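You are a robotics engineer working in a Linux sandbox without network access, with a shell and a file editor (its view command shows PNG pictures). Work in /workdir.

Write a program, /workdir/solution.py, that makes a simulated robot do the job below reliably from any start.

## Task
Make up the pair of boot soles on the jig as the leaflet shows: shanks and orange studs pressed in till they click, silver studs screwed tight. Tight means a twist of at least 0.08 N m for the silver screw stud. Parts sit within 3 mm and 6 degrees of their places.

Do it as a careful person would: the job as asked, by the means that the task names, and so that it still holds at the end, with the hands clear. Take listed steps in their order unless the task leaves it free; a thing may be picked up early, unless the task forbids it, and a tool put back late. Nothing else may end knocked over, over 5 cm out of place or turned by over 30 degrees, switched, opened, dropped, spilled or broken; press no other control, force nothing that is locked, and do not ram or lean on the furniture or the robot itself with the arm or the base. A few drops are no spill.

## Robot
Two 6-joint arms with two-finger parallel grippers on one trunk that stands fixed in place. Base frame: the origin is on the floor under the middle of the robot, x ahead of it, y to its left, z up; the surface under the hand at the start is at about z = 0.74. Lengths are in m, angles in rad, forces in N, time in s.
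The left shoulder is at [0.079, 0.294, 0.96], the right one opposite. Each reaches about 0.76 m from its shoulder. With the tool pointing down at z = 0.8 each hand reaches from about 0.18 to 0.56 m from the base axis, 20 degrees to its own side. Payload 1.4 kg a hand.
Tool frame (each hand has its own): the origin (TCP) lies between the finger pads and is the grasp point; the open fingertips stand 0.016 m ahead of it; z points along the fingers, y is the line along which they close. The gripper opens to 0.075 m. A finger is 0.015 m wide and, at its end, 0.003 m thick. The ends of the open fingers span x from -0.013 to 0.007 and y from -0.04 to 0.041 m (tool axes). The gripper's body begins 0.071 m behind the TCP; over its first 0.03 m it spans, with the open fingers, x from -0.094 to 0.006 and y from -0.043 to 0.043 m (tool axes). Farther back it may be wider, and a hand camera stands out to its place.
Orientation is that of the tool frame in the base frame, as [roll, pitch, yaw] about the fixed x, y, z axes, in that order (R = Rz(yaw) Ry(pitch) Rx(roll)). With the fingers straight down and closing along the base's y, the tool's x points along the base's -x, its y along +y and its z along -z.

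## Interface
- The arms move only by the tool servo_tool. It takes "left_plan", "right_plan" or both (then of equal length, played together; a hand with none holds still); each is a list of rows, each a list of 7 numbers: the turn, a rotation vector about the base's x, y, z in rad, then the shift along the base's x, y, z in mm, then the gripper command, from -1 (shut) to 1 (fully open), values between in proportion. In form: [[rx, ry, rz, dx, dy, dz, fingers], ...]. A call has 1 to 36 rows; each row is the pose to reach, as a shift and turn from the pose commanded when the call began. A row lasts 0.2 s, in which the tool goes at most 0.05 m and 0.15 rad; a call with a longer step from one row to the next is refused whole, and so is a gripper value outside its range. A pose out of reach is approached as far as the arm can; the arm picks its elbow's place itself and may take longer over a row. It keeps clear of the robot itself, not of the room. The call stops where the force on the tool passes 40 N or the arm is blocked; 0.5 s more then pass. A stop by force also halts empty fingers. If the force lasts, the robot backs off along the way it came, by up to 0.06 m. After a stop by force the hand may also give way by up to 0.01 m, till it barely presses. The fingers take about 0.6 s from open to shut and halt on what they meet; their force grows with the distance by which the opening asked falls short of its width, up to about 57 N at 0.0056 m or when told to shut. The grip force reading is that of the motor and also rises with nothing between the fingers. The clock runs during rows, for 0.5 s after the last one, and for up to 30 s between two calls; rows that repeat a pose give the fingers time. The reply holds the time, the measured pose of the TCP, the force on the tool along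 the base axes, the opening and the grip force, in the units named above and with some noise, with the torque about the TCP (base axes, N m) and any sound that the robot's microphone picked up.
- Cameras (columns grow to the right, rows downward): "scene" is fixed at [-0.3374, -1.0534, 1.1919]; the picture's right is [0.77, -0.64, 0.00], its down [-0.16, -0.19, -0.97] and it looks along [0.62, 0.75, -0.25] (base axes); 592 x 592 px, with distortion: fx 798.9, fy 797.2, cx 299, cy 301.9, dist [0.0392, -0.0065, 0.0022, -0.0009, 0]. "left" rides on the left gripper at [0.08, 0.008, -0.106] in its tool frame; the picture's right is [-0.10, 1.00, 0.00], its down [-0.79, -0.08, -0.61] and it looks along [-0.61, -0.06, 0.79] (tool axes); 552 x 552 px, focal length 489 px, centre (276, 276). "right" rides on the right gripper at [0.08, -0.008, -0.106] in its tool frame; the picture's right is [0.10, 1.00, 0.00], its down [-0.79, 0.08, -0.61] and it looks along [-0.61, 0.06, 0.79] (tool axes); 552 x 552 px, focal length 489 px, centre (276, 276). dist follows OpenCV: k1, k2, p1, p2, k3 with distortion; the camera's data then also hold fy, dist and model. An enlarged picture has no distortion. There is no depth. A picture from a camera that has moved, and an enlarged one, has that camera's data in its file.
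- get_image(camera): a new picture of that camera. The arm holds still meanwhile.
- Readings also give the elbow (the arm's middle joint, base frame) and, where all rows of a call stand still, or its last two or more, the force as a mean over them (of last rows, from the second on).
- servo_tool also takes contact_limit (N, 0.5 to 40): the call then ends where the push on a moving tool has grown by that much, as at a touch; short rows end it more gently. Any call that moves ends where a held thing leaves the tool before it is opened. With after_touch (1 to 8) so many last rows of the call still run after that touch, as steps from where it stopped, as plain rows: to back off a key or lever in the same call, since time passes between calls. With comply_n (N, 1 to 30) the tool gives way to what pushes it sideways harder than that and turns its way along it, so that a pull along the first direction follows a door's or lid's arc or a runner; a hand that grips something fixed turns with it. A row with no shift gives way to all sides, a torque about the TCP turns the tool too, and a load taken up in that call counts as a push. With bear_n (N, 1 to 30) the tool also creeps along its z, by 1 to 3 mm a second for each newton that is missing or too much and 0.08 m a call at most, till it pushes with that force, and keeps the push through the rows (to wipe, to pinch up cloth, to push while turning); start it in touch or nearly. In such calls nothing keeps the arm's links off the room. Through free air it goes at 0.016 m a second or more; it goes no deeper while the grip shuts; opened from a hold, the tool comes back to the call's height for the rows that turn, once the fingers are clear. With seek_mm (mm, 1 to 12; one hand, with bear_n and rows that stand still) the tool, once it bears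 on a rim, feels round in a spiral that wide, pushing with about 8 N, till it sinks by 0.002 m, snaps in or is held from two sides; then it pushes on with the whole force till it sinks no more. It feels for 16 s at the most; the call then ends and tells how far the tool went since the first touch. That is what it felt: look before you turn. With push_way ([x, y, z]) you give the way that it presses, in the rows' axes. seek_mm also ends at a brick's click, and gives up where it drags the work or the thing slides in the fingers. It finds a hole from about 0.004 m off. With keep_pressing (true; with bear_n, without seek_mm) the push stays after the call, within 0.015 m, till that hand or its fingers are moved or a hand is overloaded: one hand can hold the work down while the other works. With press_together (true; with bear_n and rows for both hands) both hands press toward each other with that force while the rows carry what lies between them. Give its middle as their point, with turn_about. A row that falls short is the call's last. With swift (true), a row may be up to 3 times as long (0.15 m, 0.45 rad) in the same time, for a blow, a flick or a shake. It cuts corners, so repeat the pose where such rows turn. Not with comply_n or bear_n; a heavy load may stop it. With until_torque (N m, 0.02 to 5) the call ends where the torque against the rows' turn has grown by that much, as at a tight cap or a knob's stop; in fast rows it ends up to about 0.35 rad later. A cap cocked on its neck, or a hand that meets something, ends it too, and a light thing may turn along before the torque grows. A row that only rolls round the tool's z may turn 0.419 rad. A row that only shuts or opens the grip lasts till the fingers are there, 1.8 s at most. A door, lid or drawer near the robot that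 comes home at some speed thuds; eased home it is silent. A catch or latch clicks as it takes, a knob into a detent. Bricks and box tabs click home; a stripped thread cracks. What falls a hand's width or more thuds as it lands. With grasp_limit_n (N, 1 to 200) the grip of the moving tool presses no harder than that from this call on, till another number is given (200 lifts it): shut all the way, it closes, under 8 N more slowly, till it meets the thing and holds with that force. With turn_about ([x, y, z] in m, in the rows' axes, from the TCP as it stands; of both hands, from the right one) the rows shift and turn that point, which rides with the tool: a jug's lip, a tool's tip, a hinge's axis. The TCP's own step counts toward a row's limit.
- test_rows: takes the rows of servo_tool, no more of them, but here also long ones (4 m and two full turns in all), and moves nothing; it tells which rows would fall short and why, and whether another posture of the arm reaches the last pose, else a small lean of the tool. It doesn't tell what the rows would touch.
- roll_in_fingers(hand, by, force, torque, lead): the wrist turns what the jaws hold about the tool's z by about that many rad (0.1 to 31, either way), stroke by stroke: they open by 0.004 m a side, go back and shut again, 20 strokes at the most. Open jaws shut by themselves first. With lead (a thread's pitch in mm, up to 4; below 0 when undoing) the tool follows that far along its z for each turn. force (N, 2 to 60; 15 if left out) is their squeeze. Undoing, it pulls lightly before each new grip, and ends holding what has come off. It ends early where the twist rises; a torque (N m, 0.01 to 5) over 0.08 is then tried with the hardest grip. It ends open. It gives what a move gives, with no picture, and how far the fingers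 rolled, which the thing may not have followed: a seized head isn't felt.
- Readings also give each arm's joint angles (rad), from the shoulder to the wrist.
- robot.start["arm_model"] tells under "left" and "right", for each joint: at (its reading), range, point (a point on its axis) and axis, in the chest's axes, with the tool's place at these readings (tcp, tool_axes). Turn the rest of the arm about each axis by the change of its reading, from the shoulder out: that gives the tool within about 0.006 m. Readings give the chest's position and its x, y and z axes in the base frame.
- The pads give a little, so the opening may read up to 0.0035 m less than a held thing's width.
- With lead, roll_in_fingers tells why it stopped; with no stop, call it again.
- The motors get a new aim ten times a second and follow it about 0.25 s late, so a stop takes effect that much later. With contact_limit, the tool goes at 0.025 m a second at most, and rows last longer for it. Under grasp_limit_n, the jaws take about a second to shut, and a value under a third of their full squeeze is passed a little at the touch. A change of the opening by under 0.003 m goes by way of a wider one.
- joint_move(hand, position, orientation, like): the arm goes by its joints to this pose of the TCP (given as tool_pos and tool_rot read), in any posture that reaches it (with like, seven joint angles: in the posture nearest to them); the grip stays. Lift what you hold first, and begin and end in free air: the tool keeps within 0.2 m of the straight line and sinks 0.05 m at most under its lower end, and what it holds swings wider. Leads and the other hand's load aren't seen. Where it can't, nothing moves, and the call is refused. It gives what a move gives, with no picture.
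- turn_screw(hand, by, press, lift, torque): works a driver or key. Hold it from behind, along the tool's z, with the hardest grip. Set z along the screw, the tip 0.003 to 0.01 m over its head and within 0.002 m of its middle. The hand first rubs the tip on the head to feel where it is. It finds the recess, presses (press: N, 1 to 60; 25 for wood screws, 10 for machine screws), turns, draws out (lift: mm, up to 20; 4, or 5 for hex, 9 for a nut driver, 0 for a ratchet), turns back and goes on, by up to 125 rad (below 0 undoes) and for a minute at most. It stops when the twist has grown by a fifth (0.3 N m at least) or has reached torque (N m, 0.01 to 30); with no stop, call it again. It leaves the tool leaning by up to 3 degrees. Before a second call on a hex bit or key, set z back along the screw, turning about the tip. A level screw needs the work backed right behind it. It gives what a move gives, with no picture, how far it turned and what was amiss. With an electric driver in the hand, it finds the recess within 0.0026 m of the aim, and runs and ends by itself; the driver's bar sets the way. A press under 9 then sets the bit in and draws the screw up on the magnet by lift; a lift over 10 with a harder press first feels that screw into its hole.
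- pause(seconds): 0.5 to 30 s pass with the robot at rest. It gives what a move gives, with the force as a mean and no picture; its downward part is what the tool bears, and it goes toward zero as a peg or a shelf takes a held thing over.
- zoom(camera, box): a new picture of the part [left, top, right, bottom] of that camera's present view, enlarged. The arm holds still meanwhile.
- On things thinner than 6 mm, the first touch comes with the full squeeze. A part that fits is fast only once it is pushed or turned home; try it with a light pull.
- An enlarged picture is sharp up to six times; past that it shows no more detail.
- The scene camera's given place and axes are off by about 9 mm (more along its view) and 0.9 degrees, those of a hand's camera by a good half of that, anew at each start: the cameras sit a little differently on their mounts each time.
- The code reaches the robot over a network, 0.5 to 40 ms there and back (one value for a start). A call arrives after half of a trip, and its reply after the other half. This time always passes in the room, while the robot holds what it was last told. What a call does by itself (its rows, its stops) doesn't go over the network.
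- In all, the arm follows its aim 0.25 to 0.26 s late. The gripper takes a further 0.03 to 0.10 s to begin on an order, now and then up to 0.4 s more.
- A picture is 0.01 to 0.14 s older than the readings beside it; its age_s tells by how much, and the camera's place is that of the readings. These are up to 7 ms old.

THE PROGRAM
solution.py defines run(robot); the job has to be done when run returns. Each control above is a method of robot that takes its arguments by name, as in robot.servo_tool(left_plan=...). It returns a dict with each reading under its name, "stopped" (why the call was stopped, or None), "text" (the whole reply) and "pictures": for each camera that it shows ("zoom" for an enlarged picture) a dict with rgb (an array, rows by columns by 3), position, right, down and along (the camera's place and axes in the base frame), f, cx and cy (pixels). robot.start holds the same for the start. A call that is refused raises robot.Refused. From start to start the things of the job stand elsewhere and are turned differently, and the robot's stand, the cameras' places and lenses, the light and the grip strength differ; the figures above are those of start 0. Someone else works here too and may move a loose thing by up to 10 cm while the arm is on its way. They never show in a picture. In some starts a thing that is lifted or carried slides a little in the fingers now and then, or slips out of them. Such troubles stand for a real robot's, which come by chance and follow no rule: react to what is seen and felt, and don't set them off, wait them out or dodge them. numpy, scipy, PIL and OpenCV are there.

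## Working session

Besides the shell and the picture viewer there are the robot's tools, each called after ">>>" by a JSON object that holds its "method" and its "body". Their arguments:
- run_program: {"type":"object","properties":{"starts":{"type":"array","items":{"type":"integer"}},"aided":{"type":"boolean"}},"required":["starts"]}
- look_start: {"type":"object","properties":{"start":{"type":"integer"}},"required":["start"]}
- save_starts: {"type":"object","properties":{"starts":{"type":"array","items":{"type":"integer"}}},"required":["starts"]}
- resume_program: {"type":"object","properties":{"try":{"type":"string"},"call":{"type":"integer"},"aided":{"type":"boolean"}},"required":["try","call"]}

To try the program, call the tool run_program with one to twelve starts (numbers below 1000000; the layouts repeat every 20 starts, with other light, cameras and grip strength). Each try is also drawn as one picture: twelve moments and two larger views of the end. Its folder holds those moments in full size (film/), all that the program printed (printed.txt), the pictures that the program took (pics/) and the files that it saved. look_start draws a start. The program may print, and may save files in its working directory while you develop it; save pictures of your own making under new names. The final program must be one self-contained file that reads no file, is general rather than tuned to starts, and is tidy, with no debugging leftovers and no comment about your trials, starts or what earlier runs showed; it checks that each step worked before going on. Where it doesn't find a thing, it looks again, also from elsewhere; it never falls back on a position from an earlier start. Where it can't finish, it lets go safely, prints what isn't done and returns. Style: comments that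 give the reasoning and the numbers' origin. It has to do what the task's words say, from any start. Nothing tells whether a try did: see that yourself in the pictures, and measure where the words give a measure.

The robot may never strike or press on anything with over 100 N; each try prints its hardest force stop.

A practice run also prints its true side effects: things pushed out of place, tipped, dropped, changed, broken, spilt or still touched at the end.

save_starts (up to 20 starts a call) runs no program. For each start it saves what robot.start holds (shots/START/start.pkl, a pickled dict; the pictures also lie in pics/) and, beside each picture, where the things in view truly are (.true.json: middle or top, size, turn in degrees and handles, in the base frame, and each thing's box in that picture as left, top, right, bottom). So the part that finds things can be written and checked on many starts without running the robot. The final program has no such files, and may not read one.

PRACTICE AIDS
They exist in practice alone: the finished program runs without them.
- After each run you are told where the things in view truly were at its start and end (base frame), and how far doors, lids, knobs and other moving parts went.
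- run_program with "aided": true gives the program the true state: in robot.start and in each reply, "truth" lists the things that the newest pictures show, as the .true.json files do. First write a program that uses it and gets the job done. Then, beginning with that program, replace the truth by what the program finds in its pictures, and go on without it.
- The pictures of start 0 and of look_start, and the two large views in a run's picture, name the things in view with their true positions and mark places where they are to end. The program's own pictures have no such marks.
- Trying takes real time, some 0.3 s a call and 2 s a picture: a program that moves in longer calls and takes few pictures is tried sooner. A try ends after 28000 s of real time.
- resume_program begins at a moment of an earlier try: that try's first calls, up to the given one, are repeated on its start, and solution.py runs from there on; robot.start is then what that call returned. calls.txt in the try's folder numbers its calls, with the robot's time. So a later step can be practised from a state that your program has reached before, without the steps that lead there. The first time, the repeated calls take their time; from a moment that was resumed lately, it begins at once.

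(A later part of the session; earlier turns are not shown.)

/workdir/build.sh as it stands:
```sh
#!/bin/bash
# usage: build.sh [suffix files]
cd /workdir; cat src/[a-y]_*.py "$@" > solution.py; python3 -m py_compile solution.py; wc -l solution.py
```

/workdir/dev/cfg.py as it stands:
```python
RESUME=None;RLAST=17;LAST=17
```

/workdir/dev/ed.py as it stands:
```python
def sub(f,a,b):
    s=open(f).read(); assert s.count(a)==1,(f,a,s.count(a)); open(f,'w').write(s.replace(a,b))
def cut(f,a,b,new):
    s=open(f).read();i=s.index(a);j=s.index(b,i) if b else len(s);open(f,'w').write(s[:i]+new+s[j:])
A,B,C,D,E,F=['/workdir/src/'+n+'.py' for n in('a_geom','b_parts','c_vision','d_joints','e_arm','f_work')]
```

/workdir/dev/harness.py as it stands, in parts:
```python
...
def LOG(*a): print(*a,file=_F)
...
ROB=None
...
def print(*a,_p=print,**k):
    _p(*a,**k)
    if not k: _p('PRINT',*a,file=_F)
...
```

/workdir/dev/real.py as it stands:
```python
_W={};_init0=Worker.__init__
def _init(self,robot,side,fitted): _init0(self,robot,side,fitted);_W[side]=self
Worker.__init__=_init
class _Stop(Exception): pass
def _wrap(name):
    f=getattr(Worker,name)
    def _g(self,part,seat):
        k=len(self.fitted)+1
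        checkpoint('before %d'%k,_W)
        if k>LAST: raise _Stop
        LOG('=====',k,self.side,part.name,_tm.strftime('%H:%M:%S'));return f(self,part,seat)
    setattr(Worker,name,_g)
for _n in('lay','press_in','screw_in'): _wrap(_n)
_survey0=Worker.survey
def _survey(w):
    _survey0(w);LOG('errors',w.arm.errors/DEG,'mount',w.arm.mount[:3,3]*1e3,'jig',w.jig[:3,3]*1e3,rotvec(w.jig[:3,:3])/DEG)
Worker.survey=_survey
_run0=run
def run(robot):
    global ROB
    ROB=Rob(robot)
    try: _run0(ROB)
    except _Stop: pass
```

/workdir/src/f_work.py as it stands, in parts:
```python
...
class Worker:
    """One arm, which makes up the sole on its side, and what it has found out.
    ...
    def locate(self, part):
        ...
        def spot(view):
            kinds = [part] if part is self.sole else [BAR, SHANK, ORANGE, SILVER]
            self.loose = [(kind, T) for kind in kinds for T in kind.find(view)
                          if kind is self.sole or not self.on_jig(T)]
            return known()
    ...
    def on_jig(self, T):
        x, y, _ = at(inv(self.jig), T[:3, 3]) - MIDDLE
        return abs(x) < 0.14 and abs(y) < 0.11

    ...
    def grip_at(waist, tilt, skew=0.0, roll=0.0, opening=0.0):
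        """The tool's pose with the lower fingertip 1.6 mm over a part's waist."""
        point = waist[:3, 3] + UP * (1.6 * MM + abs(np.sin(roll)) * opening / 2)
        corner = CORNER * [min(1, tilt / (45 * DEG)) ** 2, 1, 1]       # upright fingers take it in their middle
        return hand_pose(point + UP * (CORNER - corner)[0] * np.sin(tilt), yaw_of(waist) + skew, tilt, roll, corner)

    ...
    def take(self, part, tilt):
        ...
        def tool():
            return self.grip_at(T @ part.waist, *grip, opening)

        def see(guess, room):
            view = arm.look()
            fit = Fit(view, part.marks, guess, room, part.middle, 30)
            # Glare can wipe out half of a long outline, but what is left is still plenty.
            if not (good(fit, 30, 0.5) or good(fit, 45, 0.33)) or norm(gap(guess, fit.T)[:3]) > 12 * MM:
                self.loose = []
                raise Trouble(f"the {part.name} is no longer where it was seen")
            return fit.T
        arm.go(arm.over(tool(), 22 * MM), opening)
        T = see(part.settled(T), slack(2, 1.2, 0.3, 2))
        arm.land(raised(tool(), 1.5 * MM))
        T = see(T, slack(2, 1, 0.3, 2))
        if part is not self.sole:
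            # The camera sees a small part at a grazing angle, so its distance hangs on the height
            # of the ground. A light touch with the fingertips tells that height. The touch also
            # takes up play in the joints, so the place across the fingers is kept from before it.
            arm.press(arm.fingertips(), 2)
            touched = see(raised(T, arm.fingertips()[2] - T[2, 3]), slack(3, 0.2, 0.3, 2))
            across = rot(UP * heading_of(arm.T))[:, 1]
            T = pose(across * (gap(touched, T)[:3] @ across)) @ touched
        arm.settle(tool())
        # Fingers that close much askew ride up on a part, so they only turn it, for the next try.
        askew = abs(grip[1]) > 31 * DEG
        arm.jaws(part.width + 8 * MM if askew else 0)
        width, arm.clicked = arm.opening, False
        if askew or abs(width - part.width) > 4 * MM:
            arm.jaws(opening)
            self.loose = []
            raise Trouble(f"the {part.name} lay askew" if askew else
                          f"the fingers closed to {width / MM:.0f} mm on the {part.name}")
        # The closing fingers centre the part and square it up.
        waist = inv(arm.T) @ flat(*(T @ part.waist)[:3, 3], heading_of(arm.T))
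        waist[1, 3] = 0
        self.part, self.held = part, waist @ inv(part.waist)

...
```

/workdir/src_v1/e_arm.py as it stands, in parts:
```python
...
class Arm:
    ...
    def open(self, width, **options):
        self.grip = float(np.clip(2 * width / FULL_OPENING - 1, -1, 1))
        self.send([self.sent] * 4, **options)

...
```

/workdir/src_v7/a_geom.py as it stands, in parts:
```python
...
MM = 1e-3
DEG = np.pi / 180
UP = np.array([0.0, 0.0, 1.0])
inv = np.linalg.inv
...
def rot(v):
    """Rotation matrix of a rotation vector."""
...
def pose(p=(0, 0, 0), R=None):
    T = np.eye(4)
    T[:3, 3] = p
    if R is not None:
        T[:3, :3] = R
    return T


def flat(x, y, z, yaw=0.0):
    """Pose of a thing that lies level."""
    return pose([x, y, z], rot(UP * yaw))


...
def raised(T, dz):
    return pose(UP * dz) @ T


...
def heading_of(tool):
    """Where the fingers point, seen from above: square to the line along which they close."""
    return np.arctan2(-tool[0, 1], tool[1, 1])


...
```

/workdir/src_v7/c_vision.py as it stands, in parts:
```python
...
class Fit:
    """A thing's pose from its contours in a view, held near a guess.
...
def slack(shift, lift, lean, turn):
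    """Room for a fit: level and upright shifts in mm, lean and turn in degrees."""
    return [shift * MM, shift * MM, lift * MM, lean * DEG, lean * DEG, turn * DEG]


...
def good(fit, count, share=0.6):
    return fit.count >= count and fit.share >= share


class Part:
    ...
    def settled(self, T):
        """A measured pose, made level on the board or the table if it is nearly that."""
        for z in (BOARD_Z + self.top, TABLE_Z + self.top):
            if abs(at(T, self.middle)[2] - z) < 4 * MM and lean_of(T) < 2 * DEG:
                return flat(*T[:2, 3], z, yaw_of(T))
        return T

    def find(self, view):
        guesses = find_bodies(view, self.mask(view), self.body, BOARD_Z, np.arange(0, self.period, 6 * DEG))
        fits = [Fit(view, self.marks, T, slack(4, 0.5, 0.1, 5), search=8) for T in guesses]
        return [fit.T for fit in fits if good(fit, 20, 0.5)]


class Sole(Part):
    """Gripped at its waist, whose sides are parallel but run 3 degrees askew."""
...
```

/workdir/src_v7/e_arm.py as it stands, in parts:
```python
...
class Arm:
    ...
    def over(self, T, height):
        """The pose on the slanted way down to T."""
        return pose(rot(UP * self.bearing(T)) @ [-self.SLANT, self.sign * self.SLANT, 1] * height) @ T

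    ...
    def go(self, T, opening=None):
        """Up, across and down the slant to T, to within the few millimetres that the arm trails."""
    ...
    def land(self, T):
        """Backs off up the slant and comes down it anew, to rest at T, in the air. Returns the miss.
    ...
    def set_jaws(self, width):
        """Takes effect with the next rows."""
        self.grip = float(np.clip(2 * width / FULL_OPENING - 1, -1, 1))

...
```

```bash
cd /workdir && cat > dev/ev.py <<'EOF'
import re,sys,glob
import numpy as np
for run in sys.argv[1:]:
  for d in sorted(glob.glob(f'/workdir/runs/{run}*')):
    out=[];cur='survey';pic=0;t=0
    for l in open(d+'/dev.txt'):
        m=re.match(r'#\d+ t=([\d.]+)',l)
        if m: t=float(m[1])
        m=re.match(r'#\d+ pic (\d+)',l)
        if m: pic=int(m[1])
        if l.startswith('====='): cur=l.split()[1];nm=0
        if l.startswith('PRINT') and 'askew' not in l and 'made up' not in l: out.append(f'[{cur} p{pic}] '+l[6:].strip().replace('Trying again: ','')[:110])
        if l.startswith('#') and 'stopped in' in l and 'until_torque' not in l: out.append(f'[{cur} {l.split()[0]}] '+l[l.index('stopped in'):][:62])
        if l.startswith('#') and 'heard' in l and "'snap'" not in l: out.append(f'[{cur} {l.split()[0]}] '+l[l.index('heard'):][:30].strip())
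        if l.startswith('#') and 'push_on_top' in l and 'press<' in l and (not out or 'push on top' not in out[-1]): out.append(f'[{cur}] push on top')
        if l.startswith('   PRESS') and 'stir' in l and '1.5}' in l:
            nm+=1
            if nm==3: out.append(f'[{cur} p{pic}] 3+ aims')
        m=re.match(r'   fit (see_jig|see) share ([\d.]+) n (\d+) x \[([^]]*)\]',l)
        if m and float(m[2])<0.42: out.append(f'[{cur} p{pic}] {m[1]} {m[2]}/{m[3]}')
    print(d[14:],'t=%d'%t,'DONE' if 'made up' in open(d+'/dev.txt').read() else 'not done',*['\n      '+o for o in out])
EOF
python3 dev/ev.py 028 029_start54; grep -n "left the tool" runs/*/dev.txt | cut -c1-260; grep -h "slid\|slip" runs/*/printed.txt | sort | uniq -c | cut -c1-200
```

```text
028_start26 t=593 not done 
      [9 p94] the orange stud does not show in the fingers as it should. 
      [9 p100] 3+ aims 
      [9 p106] the orange stud does not show in the fingers as it should. 
      [9 p108] the orange stud does not show in the fingers as it should. 
      [9 p129] the orange stud does not show in the fingers as it should.
028_start29 t=637 not done 
      [2 #61] stopped in row 12 (left hand): the held thing left the tool; t 
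      [2 p24] the left arm was stopped: stopped in row 12 (left hand): the held thing left the tool; the commanded pose is n 
      [10 p100] 3+ aims 
      [10 #291] stopped in row 4 (right hand): the arm was blocked; the comman 
      [10] push on top
028_start30 t=548 not done
028_start31 t=692 not done 
      [5 p52] the shank is no longer where it was seen. 
      [8 #250] heard': 'pop'} 6.2s 
      [9 p92] the orange stud does not show in the fingers as it should. 
      [9 p93] the orange stud does not show in the fingers as it should. 
      [9 p94] the orange stud does not show in the fingers as it should. 
      [10 p108] 3+ aims 
      [10 #327] stopped in row 4 (right hand): the arm was blocked; the comman 
      [10] push on top 
      [12 p137] 3+ aims
028_start32 t=604 not done 
      [10 p99] 3+ aims
028_start33 t=659 not done 
      [10 p101] 3+ aims 
      [10 #283] stopped in row 4 (right hand): the arm was blocked; the comman 
      [10] push on top 
      [12 p126] 3+ aims 
      [13 p144] 3+ aims
029_start54 t=1184 not done 
      [1 #36] stopped in row 13 (right hand): the held thing left the tool;  
      [1 p14] the right arm was stopped: stopped in row 13 (right hand): the held thing left the tool; the commanded pose is 
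      [8 p97] 3+ aims
runs/023_start1/dev.txt:726:#273 t=477.8  right land<enter<press_in  (14, array([-0.9, -0.5, 0.1])) -> [653.3 -17.1 775.8] F [-3.6, -1.3, 1.7] M [0.02, 0.0, -0.02] w 0.0 43.3 stopped in row 2 (right hand): the held thing left the tool; the commanded pose is no
runs/023_start1/dev.txt:727:   TEXT ['stopped in row 2 (right hand): the held thing left the tool; the commanded pose is now the measured one']
runs/023_start1/dev.txt:728:PRINT Trying again: the right arm was stopped: stopped in row 2 (right hand): the held thing left the tool; the commanded pose is now the measured one.
runs/028_start29/dev.txt:126:#61 t=119.2  left go<enter<once  (20, array([-9.4, -277.4, 36.5])) -> [560.7 197.9 825.9] F [3.0, -0.6, 0.2] M [-0.15, 0.05, 0.0] w 0.0 40.8 stopped in row 12 (left hand): the held thing left the tool; the commanded pose is now the
runs/028_start29/dev.txt:127:   TEXT ['stopped in row 12 (left hand): the held thing left the tool; the commanded pose is now the measured one']
runs/028_start29/dev.txt:128:PRINT Trying again: the left arm was stopped: stopped in row 12 (left hand): the held thing left the tool; the commanded pose is now the measured one.
runs/029_start54/dev.txt:68:#36 t=80.0  right go<enter<once  (23, array([8.8, 418.2, 38.3])) -> [572.6 -236.0 838.1] F [3.7, 0.7, -0.3] M [0.06, 0.04, 0.0] w 0.0002 38.0 stopped in row 13 (right hand): the held thing left the tool; the commanded pose is now th
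runs/029_start54/dev.txt:69:   TEXT ['stopped in row 13 (right hand): the held thing left the tool; the commanded pose is now the measured one']
runs/029_start54/dev.txt:70:PRINT Trying again: the right arm was stopped: stopped in row 13 (right hand): the held thing left the tool; the commanded pose is now the measured one.
      3     if not slide_in(mouth):
      3   File "solution.py", line 1065, in slide_in
```

```bash
cd /workdir && cat > /tmp/e.py <<'EOF'
exec(open('/workdir/dev/ed.py').read())
sub(C,"""        fits = [Fit(view, self.marks, T, slack(4, 0.5, 0.1, 5), search=8) for T in guesses]
        return""","""        fits = [Fit(view, self.marks, T, slack(4, 0.5, 0.1, 5), search=8) for T in guesses]
        if not self.pegged:     # having fallen, it may lie on top of other things
            fits = [fit if good(fit, 20, 0.9) else Fit(view, self.marks, fit.T, slack(8, 12, 6, 5), search=20)
                    for fit in fits]
        return""")
sub(F,"if kind is self.sole or not self.on_jig(T)]","if not (kind.pegged and self.on_jig(T))]")
sub(F,"""        point = waist[:3, 3] + UP * (1.6""","""        tilt = min(tilt + np.arcsin(waist[2, 0]), 48 * DEG)
        point = waist[:3, 3] + UP * (1.6""")
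sub(F,"""        arm.go(arm.over(tool(), 22 * MM), opening)
        T = see(part.settled(T), slack(2, 1.2, 0.3, 2))
        arm.land(raised(tool(), 1.5 * MM))
        T = see(T, slack(2, 1, 0.3, 2))
        if part is not self.sole:
""","""        arm.go(arm.over(tool(), 22 * MM), opening)
        propped = part.settled(T) is T
        T = see(part.settled(T), slack(4, 4, 3, 2) if propped else slack(2, 1.2, 0.3, 2))
        arm.land(raised(tool(), 1.5 * MM))
        T = see(T, slack(2, 1, 0.3, 2))
        if part is not self.sole and not propped:
""")
sub(F,"""        waist = inv(arm.T) @ flat(*(T @ part.waist)[:3, 3], heading_of(arm.T))
""","""        waist = T @ part.waist
        pitch = pose(R=rot([0, -np.arcsin(waist[2, 0]) * propped, 0]))
        waist = inv(arm.T) @ flat(*waist[:3, 3], heading_of(arm.T)) @ pitch
""")
EOF
python3 /tmp/e.py
cat > dev/drop.py <<'EOF'
# lets go of one part in mid-carry, to exercise the recovery
_enter0=Worker.enter;_drop={}
def _enter(self,seat):
    if not _drop:
        rng=np.random.default_rng(int(abs(ROB.start['left_tool_pos'][0]*1e4+ROB.start['right_tool_pos'][1]*1e5))+SALT)
        _drop.update(step=int(rng.choice(DROPS)),f=rng.uniform(0.25,0.9));LOG('DROPPLAN',_drop)
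    if len(self.fitted)+1==_drop['step'] and 'done' not in _drop:
        _drop['done']=1;arm=self.arm
        def send(poses,**k):
            del arm.send
            n=int(len(poses)*_drop['f'])
            arm.send(poses[:n]);g=arm.grip;arm.set_jaws(self.part.width+8*MM);arm.send([poses[n-1]]*3);arm.grip=g;arm.send([poses[n-1]]*3)
            print('TEST: let go at',arm.T[:3,3]*1e3)
            return 'the held thing left the tool'
        arm.send=send
    return _enter0(self,seat)
Worker.enter=_enter
EOF
echo "RESUME=None;RLAST=17;LAST=4;SALT=0;DROPS=[1,2,3,3]" > dev/cfg.py; ./build.sh dev/harness.py dev/cfg.py dev/real.py dev/drop.py; rm -rf runs/02[0-7]*; df -h /workdir | tail -1
```

```text
1564 solution.py
/dev/vda        252G  7.3G   74G   9% /
```

>>> {"method": "run_program", "body": {"starts": [40,41,42,43,44,45,46,47,48,49,50,52]}}

```text
start 40: the program ran to its end; ended at 284 s after 150 calls; force stops 0; side effects: none; picture: runs/031_start40/film.png
truly, at the start (base frame, m): left boot sole middle [0.575, 0.362, 0.757], turned -92.0 degrees; right boot sole middle [0.552, -0.437, 0.757], turned -84.0 degrees; yellow clamp bar middle [0.645, -0.313, 0.758], turned -86.0 degrees; black shank middle [0.616, 0.234, 0.754], turned 0.0 degrees; orange stud middle [0.521, 0.209, 0.756], turned -90.0 degrees; orange stud middle [0.52, 0.259, 0.756], turned -90.0 degrees; orange stud middle [0.566, 0.209, 0.756], turned -90.0 degrees; orange stud middle [0.565, 0.259, 0.756], turned -90.0 degrees; silver screw stud middle [0.476, 0.208, 0.757], turned -90.0 degrees; silver screw stud middle [0.475, 0.258, 0.757], turned -90.0 degrees; black shank middle [0.584, -0.306, 0.754], turned 4.0 degrees; orange stud middle [0.488, -0.288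, 0.756], turned -86.0 degrees; orange stud middle [0.491, -0.337, 0.756], turned -86.0 degrees; orange stud middle [0.533, -0.285, 0.756], turned -86.0 degrees; orange stud middle [0.536, -0.335, 0.756], turned -86.0 degrees; silver screw stud middle [0.443, -0.29, 0.757], turned -86.0 degrees
truly, at the end (base frame, m): left boot sole middle [0.567, 0.068, 0.756], turned -90.0 degrees; right boot sole middle [0.566, -0.039, 0.756], turned -90.0 degrees; yellow clamp bar middle [0.51, 0.015, 0.766], turned 90.0 degrees; black shank middle [0.616, 0.234, 0.754], turned 0.0 degrees; orange stud middle [0.521, 0.209, 0.756], turned -90.0 degrees; orange stud middle [0.52, 0.259, 0.756], turned -90.0 degrees; orange stud middle [0.566, 0.209, 0.756], turned -90.0 degrees; orange stud middle [0.565, 0.259, 0.756], turned -90.0 degrees; silver screw stud middle [0.476, 0.208, 0.757], turned -90.0 degrees; silver screw stud middle [0.475, 0.258, 0.757], turned -90.0 degrees; orange stud middle [0.488, -0.288, 0.756], turned -86.0 degrees; orange stud middle [0.491, -0.337, 0.756], turned -86.0 degrees; orange stud middle [0.533, -0.285, 0.756], turned -86.0 degrees; orange stud middle [0.536, -0.335, 0.756], turned -86.0 degrees; silver screw stud middle [0.443, -0.29, 0.757], turned -86.0 degrees; silver screw stud middle [0.446, -0.34, 0.757], turned -86.0 degrees
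TEST: let go at [544.2 378.1 803.9]
Trying again: the left arm was stopped: the held thing left the tool.
Trying again: the clamp bar lay askew.

start 41: the program ran to its end; ended at 446 s after 227 calls; force stops 0; side effects: none; picture: runs/031_start41/film.png
truly, at the start (base frame, m): left boot sole middle [0.567, 0.364, 0.757], turned -86.0 degrees; right boot sole middle [0.543, -0.435, 0.757], turned -88.0 degrees; yellow clamp bar middle [0.643, -0.317, 0.758], turned -90.0 degrees; black shank middle [0.62, 0.24, 0.754], turned 6.0 degrees; orange stud middle [0.527, 0.206, 0.756], turned -84.0 degrees; orange stud middle [0.523, 0.256, 0.756], turned -84.0 degrees; orange stud middle [0.572, 0.211, 0.756], turned -84.0 degrees; orange stud middle [0.567, 0.26, 0.756], turned -84.0 degrees; silver screw stud middle [0.483, 0.202, 0.757], turned -84.0 degrees; silver screw stud middle [0.478, 0.251, 0.757], turned -84.0 degrees; black shank middle [0.583, -0.307, 0.754], turned 0.0 degrees; orange stud middle [0.488, -0.282, 0.756], turned -90.0 degrees; orange stud middle [0.488, -0.332, 0.756], turned -90.0 degrees; orange stud middle [0.533, -0.282, 0.756], turned -90.0 degrees; orange stud middle [0.533, -0.332, 0.756], turned -90.0 degrees; silver screw stud middle [0.443, -0.282, 0.757], turned -90.0 degrees
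truly, at the end (base frame, m): left boot sole middle [0.567, 0.068, 0.756], turned -90.0 degrees; right boot sole middle [0.567, -0.039, 0.756], turned -90.0 degrees; yellow clamp bar middle [0.49, -0.012, 0.77], turned 85.0 degrees; black shank middle [0.62, 0.24, 0.754], turned 6.0 degrees; orange stud middle [0.527, 0.206, 0.756], turned -84.0 degrees; orange stud middle [0.523, 0.256, 0.756], turned -84.0 degrees; orange stud middle [0.572, 0.211, 0.756], turned -84.0 degrees; orange stud middle [0.567, 0.26, 0.756], turned -84.0 degrees; silver screw stud middle [0.483, 0.202, 0.757], turned -84.0 degrees; silver screw stud middle [0.478, 0.251, 0.757], turned -84.0 degrees; black shank middle [0.583, -0.307, 0.754], turned 0.0 degrees; orange stud middle [0.488, -0.282, 0.756], turned -90.0 degrees; orange stud middle [0.488, -0.332, 0.756], turned -90.0 degrees; orange stud middle [0.533, -0.282, 0.756], turned -90.0 degrees; orange stud middle [0.533, -0.332, 0.756], turned -90.0 degrees; silver screw stud middle [0.443, -0.282, 0.757], turned -90.0 degrees
Trying again: the clamp bar lay askew.
Trying again: the clamp bar is no longer where it was seen.
TEST: let go at [510.6 -8.7 825.6]
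Trying again: the right arm was stopped: the held thing left the tool.
Trying again: the clamp bar is no longer where it was seen.
Trying again: the clamp bar is no longer where it was seen.
Trying again: the clamp bar is no longer where it was seen.
Trying again: the clamp bar is no longer where it was seen.
Stopped, because the clamp bar is no longer where it was seen. Not done or not finished: the clamp bar, right shank, left shank, left orange studs, right orange studs, right silver studs, left silver studs

start 42: the program ran to its end; ended at 434 s after 232 calls; force stops 0; side effects: none; picture: runs/031_start42/film.png
truly, at the start (base frame, m): left boot sole middle [0.557, 0.375, 0.757], turned -85.0 degrees; right boot sole middle [0.561, -0.442, 0.757], turned -87.0 degrees; yellow clamp bar middle [0.658, -0.322, 0.758], turned -89.0 degrees; black shank middle [0.612, 0.253, 0.754], turned 7.0 degrees; orange stud middle [0.521, 0.216, 0.756], turned -83.0 degrees; orange stud middle [0.515, 0.266, 0.756], turned -83.0 degrees; orange stud middle [0.566, 0.222, 0.756], turned -83.0 degrees; orange stud middle [0.56, 0.271, 0.756], turned -83.0 degrees; silver screw stud middle [0.476, 0.211, 0.757], turned -83.0 degrees; silver screw stud middle [0.47, 0.26, 0.757], turned -83.0 degrees; black shank middle [0.598, -0.313, 0.754], turned 1.0 degrees; orange stud middle [0.502, -0.291, 0.756], turned -89.0 degrees; orange stud middle [0.504, -0.341, 0.756], turned -89.0 degrees; orange stud middle [0.547, -0.29, 0.756], turned -89.0 degrees; orange stud middle [0.549, -0.34, 0.756], turned -89.0 degrees; silver screw stud middle [0.457, -0.292, 0.757], turned -89.0 degrees
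truly, at the end (base frame, m): left boot sole middle [0.567, 0.068, 0.756], turned -90.0 degrees; right boot sole middle [0.567, -0.039, 0.756], turned -90.0 degrees; silver screw stud middle [0.476, 0.211, 0.757], turned -83.0 degrees; black shank middle [0.562, -0.331, 0.764], turned -148.0 degrees; orange stud middle [0.502, -0.291, 0.756], turned -88.0 degrees; orange stud middle [0.503, -0.341, 0.756], turned -88.0 degrees; orange stud middle [0.545, -0.269, 0.761], turned 126.0 degrees; orange stud middle [0.548, -0.34, 0.756], turned -94.0 degrees; silver screw stud middle [0.457, -0.292, 0.757], turned -88.0 degrees; silver screw stud middle [0.458, -0.342, 0.757], turned -88.0 degrees; left sole board middle [0.564, 0.317, 0.746], turned -83.0 degrees; right sole board middle [0.56, -0.385, 0.746], turned -88.0 degrees
Trying again: the clamp bar is no longer where it was seen.
TEST: let go at [575.6 -173.3 818.2]
Trying again: the right arm was stopped: the held thing left the tool.
Trying again: the clamp bar is no longer where it was seen.
Trying again: the fingers closed to 0 mm on the clamp bar.
Trying again: the right arm was stopped: stopped in row 14 (right hand): the held thing left the tool; the commanded pose is now the measured one.
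Trying again: the fingers closed to 0 mm on the clamp bar.
Trying again: the shank is no longer where it was seen.
Trying again: the shank is no longer where it was seen.
Trying again: the shank is no longer where it was seen.
Trying again: the shank is no longer where it was seen.
Trying again: the shank is no longer where it was seen.
Trying again: the shank is no longer where it was seen.
Trying again: the shank is no longer where it was seen.
Stopped, because the shank is no longer where it was seen. Not done or not finished: right shank, left shank, left orange studs, right orange studs, right silver studs, left silver studs

start 43: the program ran to its end; ended at 313 s after 168 calls; force stops 0; side effects: none; picture: runs/031_start43/film.png
truly, at the start (base frame, m): left boot sole middle [0.581, 0.353, 0.757], turned -97.0 degrees; right boot sole middle [0.567, -0.428, 0.757], turned -88.0 degrees; yellow clamp bar middle [0.667, -0.31, 0.758], turned -90.0 degrees; black shank middle [0.61, 0.222, 0.754], turned -5.0 degrees; orange stud middle [0.513, 0.205, 0.756], turned -95.0 degrees; orange stud middle [0.517, 0.255, 0.756], turned -95.0 degrees; orange stud middle [0.558, 0.201, 0.756], turned -95.0 degrees; orange stud middle [0.562, 0.251, 0.756], turned -95.0 degrees; silver screw stud middle [0.468, 0.209, 0.757], turned -95.0 degrees; silver screw stud middle [0.472, 0.258, 0.757], turned -95.0 degrees; black shank middle [0.607, -0.3, 0.754], turned 0.0 degrees; orange stud middle [0.512, -0.275, 0.756], turned -90.0 degrees; orange stud middle [0.512, -0.325, 0.756], turned -90.0 degrees; orange stud middle [0.557, -0.275, 0.756], turned -90.0 degrees; orange stud middle [0.557, -0.325, 0.756], turned -90.0 degrees; silver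 screw stud middle [0.467, -0.275, 0.757], turned -90.0 degrees
truly, at the end (base frame, m): left boot sole middle [0.567, 0.069, 0.756], turned -90.0 degrees; right boot sole middle [0.567, -0.039, 0.756], turned -90.0 degrees; yellow clamp bar middle [0.51, 0.015, 0.766], turned 90.0 degrees; black shank middle [0.61, 0.222, 0.754], turned -5.0 degrees; orange stud middle [0.513, 0.205, 0.756], turned -95.0 degrees; orange stud middle [0.517, 0.255, 0.756], turned -95.0 degrees; orange stud middle [0.558, 0.201, 0.756], turned -95.0 degrees; orange stud middle [0.562, 0.251, 0.756], turned -95.0 degrees; black shank middle [0.561, -0.042, 0.762], turned -90.0 degrees; orange stud middle [0.512, -0.275, 0.756], turned -90.0 degrees; orange stud middle [0.512, -0.325, 0.756], turned -90.0 degrees; orange stud middle [0.557, -0.275, 0.756], turned -90.0 degrees; orange stud middle [0.557, -0.325, 0.756], turned -90.0 degrees; silver screw stud middle [0.467, -0.275, 0.757], turned -90.0 degrees; silver screw stud middle [0.467, -0.325, 0.757], turned -90.0 degrees; right sole board middle [0.567, -0.37, 0.746], turned -90.0 degrees
TEST: let go at [568.3 -217.0 820.9]
Trying again: the right arm was stopped: the held thing left the tool.
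Trying again: the fingers closed to 23 mm on the right sole.
Trying again: the clamp bar lay askew.

start 44: the program ran to its end; ended at 315 s after 165 calls; force stops 0; side effects: none; picture: runs/031_start44/film.png
truly, at the start (base frame, m): left boot sole middle [0.567, 0.343, 0.757], turned -92.0 degrees; right boot sole middle [0.558, -0.436, 0.757], turned -88.0 degrees; yellow clamp bar middle [0.658, -0.318, 0.758], turned -90.0 degrees; black shank middle [0.607, 0.215, 0.754], turned 0.0 degrees; orange stud middle [0.512, 0.19, 0.756], turned -90.0 degrees; orange stud middle [0.512, 0.24, 0.756], turned -90.0 degrees; orange stud middle [0.557, 0.19, 0.756], turned -90.0 degrees; orange stud middle [0.557, 0.24, 0.756], turned -90.0 degrees; silver screw stud middle [0.467, 0.19, 0.757], turned -90.0 degrees; silver screw stud middle [0.467, 0.24, 0.757], turned -90.0 degrees; black shank middle [0.598, -0.308, 0.754], turned 0.0 degrees; orange stud middle [0.503, -0.284, 0.756], turned -90.0 degrees; orange stud middle [0.503, -0.334, 0.756], turned -90.0 degrees; orange stud middle [0.548, -0.284, 0.756], turned -90.0 degrees; orange stud middle [0.548, -0.334, 0.756], turned -90.0 degrees; silver screw stud middle [0.458, -0.284, 0.757], turned -90.0 degrees
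truly, at the end (base frame, m): left boot sole middle [0.567, 0.069, 0.756], turned -90.0 degrees; right boot sole middle [0.567, -0.039, 0.756], turned -90.0 degrees; yellow clamp bar middle [0.511, 0.015, 0.766], turned 90.0 degrees; black shank middle [0.607, 0.215, 0.754], turned 0.0 degrees; orange stud middle [0.557, 0.19, 0.756], turned -90.0 degrees; black shank middle [0.561, -0.042, 0.762], turned 90.0 degrees; orange stud middle [0.503, -0.284, 0.756], turned -90.0 degrees; orange stud middle [0.503, -0.334, 0.756], turned -90.0 degrees; orange stud middle [0.548, -0.283, 0.756], turned -90.0 degrees; orange stud middle [0.548, -0.333, 0.756], turned -90.0 degrees; silver screw stud middle [0.458, -0.284, 0.757], turned -90.0 degrees; silver screw stud middle [0.458, -0.334, 0.757], turned -90.0 degrees; right sole board middle [0.558, -0.378, 0.746], turned -90.0 degrees; left sole board middle [0.567, 0.285, 0.746], turned -90.0 degrees
Trying again: the clamp bar lay askew.
TEST: let go at [549.0 -86.9 820.0]
Trying again: the right arm was stopped: the held thing left the tool.

start 45: the program ran to its end; ended at 260 s after 139 calls; force stops 0; side effects: none; picture: runs/031_start45/film.png
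truly, at the start (base frame, m): left boot sole middle [0.567, 0.343, 0.757], turned -92.0 degrees; right boot sole middle [0.555, -0.433, 0.757], turned -86.0 degrees; yellow clamp bar middle [0.651, -0.313, 0.758], turned -88.0 degrees; black shank middle [0.607, 0.215, 0.754], turned 0.0 degrees; orange stud middle [0.512, 0.19, 0.756], turned -90.0 degrees; orange stud middle [0.512, 0.24, 0.756], turned -90.0 degrees; orange stud middle [0.557, 0.19, 0.756], turned -90.0 degrees; orange stud middle [0.557, 0.24, 0.756], turned -90.0 degrees; silver screw stud middle [0.467, 0.19, 0.757], turned -90.0 degrees; silver screw stud middle [0.467, 0.24, 0.757], turned -90.0 degrees; black shank middle [0.591, -0.304, 0.754], turned 2.0 degrees; orange stud middle [0.495, -0.282, 0.756], turned -88.0 degrees; orange stud middle [0.497, -0.332, 0.756], turned -88.0 degrees; orange stud middle [0.54, -0.281, 0.756], turned -88.0 degrees; orange stud middle [0.542, -0.331, 0.756], turned -88.0 degrees; silver screw stud middle [0.45, -0.284, 0.757], turned -88.0 degrees
truly, at the end (base frame, m): left boot sole middle [0.567, 0.068, 0.756], turned -90.0 degrees; right boot sole middle [0.566, -0.039, 0.756], turned -90.0 degrees; yellow clamp bar middle [0.51, 0.015, 0.766], turned 90.0 degrees; black shank middle [0.607, 0.215, 0.754], turned 0.0 degrees; orange stud middle [0.512, 0.19, 0.756], turned -90.0 degrees; orange stud middle [0.557, 0.19, 0.756], turned -90.0 degrees; orange stud middle [0.557, 0.24, 0.756], turned -90.0 degrees; silver screw stud middle [0.467, 0.19, 0.757], turned -90.0 degrees; silver screw stud middle [0.467, 0.24, 0.757], turned -90.0 degrees; black shank middle [0.56, -0.042, 0.762], turned 90.0 degrees; orange stud middle [0.495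, -0.282, 0.756], turned -88.0 degrees; orange stud middle [0.497, -0.332, 0.756], turned -88.0 degrees; orange stud middle [0.54, -0.281, 0.756], turned -88.0 degrees; orange stud middle [0.542, -0.331, 0.756], turned -88.0 degrees; silver screw stud middle [0.45, -0.284, 0.757], turned -88.0 degrees; silver screw stud middle [0.452, -0.334, 0.757], turned -88.0 degrees
TEST: let go at [513.5 -439.5 819.9]
Trying again: the right arm was stopped: the held thing left the tool.

start 46: the program ran to its end; ended at 493 s after 255 calls; force stops 0; side effects: none; picture: runs/031_start46/film.png
truly, at the start (base frame, m): left boot sole middle [0.567, 0.343, 0.757], turned -92.0 degrees; right boot sole middle [0.557, -0.437, 0.757], turned -86.0 degrees; yellow clamp bar middle [0.653, -0.317, 0.758], turned -88.0 degrees; black shank middle [0.607, 0.215, 0.754], turned 0.0 degrees; orange stud middle [0.512, 0.19, 0.756], turned -90.0 degrees; orange stud middle [0.512, 0.24, 0.756], turned -90.0 degrees; orange stud middle [0.557, 0.19, 0.756], turned -90.0 degrees; orange stud middle [0.557, 0.24, 0.756], turned -90.0 degrees; silver screw stud middle [0.467, 0.19, 0.757], turned -90.0 degrees; silver screw stud middle [0.467, 0.24, 0.757], turned -90.0 degrees; black shank middle [0.593, -0.308, 0.754], turned 2.0 degrees; orange stud middle [0.497, -0.286, 0.756], turned -88.0 degrees; orange stud middle [0.499, -0.336, 0.756], turned -88.0 degrees; orange stud middle [0.542, -0.285, 0.756], turned -88.0 degrees; orange stud middle [0.544, -0.335, 0.756], turned -88.0 degrees; silver screw stud middle [0.452, -0.287, 0.757], turned -88.0 degrees
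truly, at the end (base frame, m): left boot sole middle [0.567, 0.068, 0.756], turned -90.0 degrees; right boot sole middle [0.567, -0.039, 0.756], turned -90.0 degrees; yellow clamp bar middle [0.49, -0.005, 0.77], turned 83.0 degrees; black shank middle [0.607, 0.215, 0.754], turned 0.0 degrees; orange stud middle [0.512, 0.19, 0.756], turned -90.0 degrees; orange stud middle [0.512, 0.24, 0.756], turned -90.0 degrees; orange stud middle [0.557, 0.19, 0.756], turned -90.0 degrees; orange stud middle [0.557, 0.24, 0.756], turned -90.0 degrees; silver screw stud middle [0.467, 0.19, 0.757], turned -90.0 degrees; silver screw stud middle [0.467, 0.24, 0.757], turned -90.0 degrees; black shank middle [0.593, -0.308, 0.754], turned 2.0 degrees; orange stud middle [0.497, -0.286, 0.756], turned -88.0 degrees; orange stud middle [0.499, -0.336, 0.756], turned -88.0 degrees; orange stud middle [0.542, -0.285, 0.756], turned -88.0 degrees; orange stud middle [0.544, -0.335, 0.756], turned -88.0 degrees; silver screw stud middle [0.452, -0.287, 0.757], turned -88.0 degrees
Trying again: the clamp bar lay askew.
TEST: let go at [512.0 -6.0 824.8]
Trying again: the right arm was stopped: the held thing left the tool.
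Trying again: the clamp bar is no longer where it was seen.
Trying again: the clamp bar is no longer where it was seen.
Trying again: the clamp bar is no longer where it was seen.
Trying again: the clamp bar is no longer where it was seen.
Trying again: the clamp bar is no longer where it was seen.
Stopped, because the clamp bar is no longer where it was seen. Not done or not finished: the clamp bar, right shank, left shank, left orange studs, right orange studs, right silver studs, left silver studs

start 47: the program ran to its end; ended at 280 s after 146 calls; force stops 0; side effects: none; picture: runs/031_start47/film.png
truly, at the start (base frame, m): left boot sole middle [0.567, 0.343, 0.757], turned -92.0 degrees; right boot sole middle [0.557, -0.429, 0.757], turned -82.0 degrees; yellow clamp bar middle [0.644, -0.301, 0.758], turned -84.0 degrees; black shank middle [0.607, 0.215, 0.754], turned 0.0 degrees; orange stud middle [0.512, 0.19, 0.756], turned -90.0 degrees; orange stud middle [0.512, 0.24, 0.756], turned -90.0 degrees; orange stud middle [0.557, 0.19, 0.756], turned -90.0 degrees; orange stud middle [0.557, 0.24, 0.756], turned -90.0 degrees; silver screw stud middle [0.467, 0.19, 0.757], turned -90.0 degrees; silver screw stud middle [0.467, 0.24, 0.757], turned -90.0 degrees; black shank middle [0.584, -0.297, 0.754], turned 6.0 degrees; orange stud middle [0.486, -0.282, 0.756], turned -84.0 degrees; orange stud middle [0.492, -0.332, 0.756], turned -84.0 degrees; orange stud middle [0.531, -0.278, 0.756], turned -84.0 degrees; orange stud middle [0.536, -0.327, 0.756], turned -84.0 degrees; silver screw stud middle [0.442, -0.287, 0.757], turned -84.0 degrees
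truly, at the end (base frame, m): left boot sole middle [0.567, 0.068, 0.756], turned -90.0 degrees; right boot sole middle [0.566, -0.039, 0.756], turned -90.0 degrees; yellow clamp bar middle [0.51, 0.015, 0.766], turned 90.0 degrees; black shank middle [0.56, -0.042, 0.762], turned 90.0 degrees; orange stud middle [0.486, -0.282, 0.756], turned -84.0 degrees; orange stud middle [0.492, -0.332, 0.756], turned -84.0 degrees; orange stud middle [0.531, -0.278, 0.756], turned -84.0 degrees; orange stud middle [0.537, -0.327, 0.756], turned -84.0 degrees; silver screw stud middle [0.442, -0.287, 0.757], turned -84.0 degrees; silver screw stud middle [0.447, -0.337, 0.757], turned -84.0 degrees; right sole board middle [0.551, -0.371, 0.746], turned -84.0 degrees; left sole board middle [0.567, 0.285, 0.746], turned -90.0 degrees
Trying again: the left arm was stopped: stopped in row 15 (left hand): the held thing left the tool; the commanded pose is now the measured one.
TEST: let go at [552.3 -78.9 829.8]
Trying again: the right arm was stopped: the held thing left the tool.

start 48: the program ran to its end; ended at 267 s after 144 calls; force stops 0; side effects: none; picture: runs/031_start48/film.png
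truly, at the start (base frame, m): left boot sole middle [0.556, 0.37, 0.757], turned -86.0 degrees; right boot sole middle [0.567, -0.428, 0.757], turned -88.0 degrees; yellow clamp bar middle [0.667, -0.31, 0.758], turned -90.0 degrees; black shank middle [0.61, 0.247, 0.754], turned 6.0 degrees; orange stud middle [0.519, 0.212, 0.756], turned -84.0 degrees; orange stud middle [0.513, 0.262, 0.756], turned -84.0 degrees; orange stud middle [0.563, 0.217, 0.756], turned -84.0 degrees; orange stud middle [0.558, 0.267, 0.756], turned -84.0 degrees; silver screw stud middle [0.474, 0.207, 0.757], turned -84.0 degrees; silver screw stud middle [0.468, 0.257, 0.757], turned -84.0 degrees; black shank middle [0.607, -0.3, 0.754], turned 0.0 degrees; orange stud middle [0.512, -0.275, 0.756], turned -90.0 degrees; orange stud middle [0.512, -0.325, 0.756], turned -90.0 degrees; orange stud middle [0.557, -0.275, 0.756], turned -90.0 degrees; orange stud middle [0.557, -0.325, 0.756], turned -90.0 degrees; silver screw stud middle [0.467, -0.275, 0.757], turned -90.0 degrees
truly, at the end (base frame, m): left boot sole middle [0.567, 0.069, 0.756], turned -90.0 degrees; right boot sole middle [0.567, -0.039, 0.756], turned -90.0 degrees; yellow clamp bar middle [0.511, 0.016, 0.766], turned 90.0 degrees; black shank middle [0.61, 0.247, 0.754], turned 6.0 degrees; silver screw stud middle [0.474, 0.207, 0.757], turned -84.0 degrees; silver screw stud middle [0.468, 0.257, 0.757], turned -84.0 degrees; black shank middle [0.561, -0.042, 0.762], turned -90.0 degrees; orange stud middle [0.512, -0.275, 0.756], turned -90.0 degrees; orange stud middle [0.512, -0.325, 0.756], turned -90.0 degrees; orange stud middle [0.557, -0.275, 0.756], turned -90.0 degrees; orange stud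 middle [0.557, -0.325, 0.756], turned -90.0 degrees; silver screw stud middle [0.467, -0.275, 0.757], turned -90.0 degrees; silver screw stud middle [0.467, -0.325, 0.757], turned -90.0 degrees; left sole board middle [0.563, 0.312, 0.746], turned -84.0 degrees; right sole board middle [0.567, -0.37, 0.746], turned -90.0 degrees
Trying again: the clamp bar lay askew.
TEST: let go at [656.2 -255.5 820.9]
Trying again: the right arm was stopped: the held thing left the tool.

start 49: the program ran to its end; ended at 390 s after 209 calls; force stops 0; side effects: none; picture: runs/031_start49/film.png
truly, at the start (base frame, m): left boot sole middle [0.576, 0.35, 0.757], turned -94.0 degrees; right boot sole middle [0.568, -0.438, 0.757], turned -85.0 degrees; yellow clamp bar middle [0.662, -0.315, 0.758], turned -87.0 degrees; black shank middle [0.611, 0.22, 0.754], turned -2.0 degrees; orange stud middle [0.516, 0.199, 0.756], turned -92.0 degrees; orange stud middle [0.517, 0.249, 0.756], turned -92.0 degrees; orange stud middle [0.561, 0.197, 0.756], turned -92.0 degrees; orange stud middle [0.562, 0.247, 0.756], turned -92.0 degrees; silver screw stud middle [0.471, 0.2, 0.757], turned -92.0 degrees; silver screw stud middle [0.472, 0.25, 0.757], turned -92.0 degrees; black shank middle [0.601, -0.308, 0.754], turned 3.0 degrees; orange stud middle [0.505, -0.288, 0.756], turned -87.0 degrees; orange stud middle [0.508, -0.338, 0.756], turned -87.0 degrees; orange stud middle [0.55, -0.286, 0.756], turned -87.0 degrees; orange stud middle [0.553, -0.336, 0.756], turned -87.0 degrees; silver screw stud middle [0.46, -0.29, 0.757], turned -87.0 degrees
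truly, at the end (base frame, m): left boot sole middle [0.567, 0.069, 0.756], turned -90.0 degrees; right boot sole middle [0.567, -0.039, 0.756], turned -90.0 degrees; yellow clamp bar middle [0.511, 0.016, 0.766], turned 90.0 degrees; orange stud middle [0.561, 0.197, 0.756], turned -92.0 degrees; black shank middle [0.561, -0.042, 0.762], turned 88.0 degrees; orange stud middle [0.506, -0.288, 0.756], turned -87.0 degrees; orange stud middle [0.508, -0.338, 0.756], turned -87.0 degrees; orange stud middle [0.55, -0.286, 0.756], turned -87.0 degrees; orange stud middle [0.553, -0.336, 0.756], turned -87.0 degrees; silver screw stud middle [0.461, -0.29, 0.757], turned -87.0 degrees; silver screw stud middle [0.463, -0.34, 0.757], turned -87.0 degrees; right sole board middle [0.565, -0.38, 0.746], turned -87.0 degrees; left sole board middle [0.574, 0.292, 0.746], turned -92.0 degrees
TEST: let go at [588.7 -272.1 825.1]
Trying again: the right arm was stopped: the held thing left the tool.
Trying again: the fingers closed to 0 mm on the right sole.
Trying again: the fingers closed to 0 mm on the right sole.
Trying again: the clamp bar lay askew.

start 50: the program ran to its end; ended at 301 s after 158 calls; force stops 0; side effects: none; picture: runs/031_start50/film.png
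truly, at the start (base frame, m): left boot sole middle [0.565, 0.368, 0.757], turned -89.0 degrees; right boot sole middle [0.552, -0.439, 0.757], turned -86.0 degrees; yellow clamp bar middle [0.649, -0.318, 0.758], turned -88.0 degrees; black shank middle [0.611, 0.241, 0.754], turned 3.0 degrees; orange stud middle [0.517, 0.212, 0.756], turned -87.0 degrees; orange stud middle [0.515, 0.262, 0.756], turned -87.0 degrees; orange stud middle [0.562, 0.214, 0.756], turned -87.0 degrees; orange stud middle [0.56, 0.264, 0.756], turned -87.0 degrees; silver screw stud middle [0.472, 0.21, 0.757], turned -87.0 degrees; silver screw stud middle [0.47, 0.26, 0.757], turned -87.0 degrees; black shank middle [0.588, -0.31, 0.754], turned 2.0 degrees; orange stud middle [0.493, -0.287, 0.756], turned -88.0 degrees; orange stud middle [0.494, -0.337, 0.756], turned -88.0 degrees; orange stud middle [0.538, -0.286, 0.756], turned -88.0 degrees; orange stud middle [0.539, -0.336, 0.756], turned -88.0 degrees; silver screw stud middle [0.448, -0.289, 0.757], turned -88.0 degrees
truly, at the end (base frame, m): left boot sole middle [0.567, 0.069, 0.756], turned -90.0 degrees; right boot sole middle [0.566, -0.039, 0.756], turned -90.0 degrees; yellow clamp bar middle [0.511, 0.015, 0.766], turned 89.0 degrees; black shank middle [0.611, 0.241, 0.754], turned 3.0 degrees; orange stud middle [0.517, 0.212, 0.756], turned -87.0 degrees; orange stud middle [0.515, 0.262, 0.756], turned -87.0 degrees; orange stud middle [0.562, 0.214, 0.756], turned -87.0 degrees; orange stud middle [0.56, 0.264, 0.756], turned -87.0 degrees; silver screw stud middle [0.472, 0.21, 0.757], turned -87.0 degrees; silver screw stud middle [0.47, 0.26, 0.757], turned -87.0 degrees; black shank middle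 [0.56, -0.042, 0.762], turned 90.0 degrees; orange stud middle [0.493, -0.287, 0.756], turned -88.0 degrees; orange stud middle [0.494, -0.337, 0.756], turned -88.0 degrees; orange stud middle [0.538, -0.286, 0.756], turned -88.0 degrees; orange stud middle [0.539, -0.336, 0.756], turned -88.0 degrees; silver screw stud middle [0.448, -0.289, 0.757], turned -88.0 degrees
TEST: let go at [527.1 126.6 827.6]
Trying again: the left arm was stopped: the held thing left the tool.

start 52: the program ran to its end; ended at 283 s after 151 calls; force stops 0; side effects: none; picture: runs/031_start52/film.png
truly, at the start (base frame, m): left boot sole middle [0.565, 0.347, 0.757], turned -91.0 degrees; right boot sole middle [0.55, -0.436, 0.757], turned -92.0 degrees; yellow clamp bar middle [0.659, -0.326, 0.758], turned -94.0 degrees; black shank middle [0.608, 0.22, 0.754], turned 1.0 degrees; orange stud middle [0.513, 0.193, 0.756], turned -89.0 degrees; orange stud middle [0.512, 0.243, 0.756], turned -89.0 degrees; orange stud middle [0.558, 0.194, 0.756], turned -89.0 degrees; orange stud middle [0.557, 0.244, 0.756], turned -89.0 degrees; silver screw stud middle [0.468, 0.193, 0.757], turned -89.0 degrees; silver screw stud middle [0.467, 0.242, 0.757], turned -89.0 degrees; black shank middle [0.6, -0.311, 0.754], turned -4.0 degrees; orange stud middle [0.507, -0.279, 0.756], turned -94.0 degrees; orange stud middle [0.503, -0.329, 0.756], turned -94.0 degrees; orange stud middle [0.552, -0.283, 0.756], turned -94.0 degrees; orange stud middle [0.548, -0.333, 0.756], turned -94.0 degrees; silver screw stud middle [0.462, -0.276, 0.757], turned -94.0 degrees
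truly, at the end (base frame, m): left boot sole middle [0.567, 0.069, 0.756], turned -90.0 degrees; right boot sole middle [0.567, -0.039, 0.756], turned -90.0 degrees; yellow clamp bar middle [0.51, 0.015, 0.766], turned -90.0 degrees; black shank middle [0.608, 0.22, 0.754], turned 1.0 degrees; orange stud middle [0.513, 0.193, 0.756], turned -89.0 degrees; orange stud middle [0.512, 0.243, 0.756], turned -89.0 degrees; orange stud middle [0.558, 0.194, 0.756], turned -89.0 degrees; orange stud middle [0.557, 0.244, 0.756], turned -89.0 degrees; silver screw stud middle [0.468, 0.193, 0.757], turned -89.0 degrees; silver screw stud middle [0.467, 0.242, 0.757], turned -89.0 degrees; black shank middle [0.561, -0.042, 0.762], turned -90.0 degrees; orange stud middle [0.507, -0.279, 0.756], turned -94.0 degrees; orange stud middle [0.503, -0.329, 0.756], turned -94.0 degrees; orange stud middle [0.552, -0.283, 0.756], turned -94.0 degrees; orange stud middle [0.548, -0.333, 0.756], turned -94.0 degrees; silver screw stud middle [0.462, -0.276, 0.757], turned -94.0 degrees
TEST: let go at [532.5 223.4 823.6]
Trying again: the left arm was stopped: the held thing left the tool.
Trying again: the clamp bar lay askew.
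```

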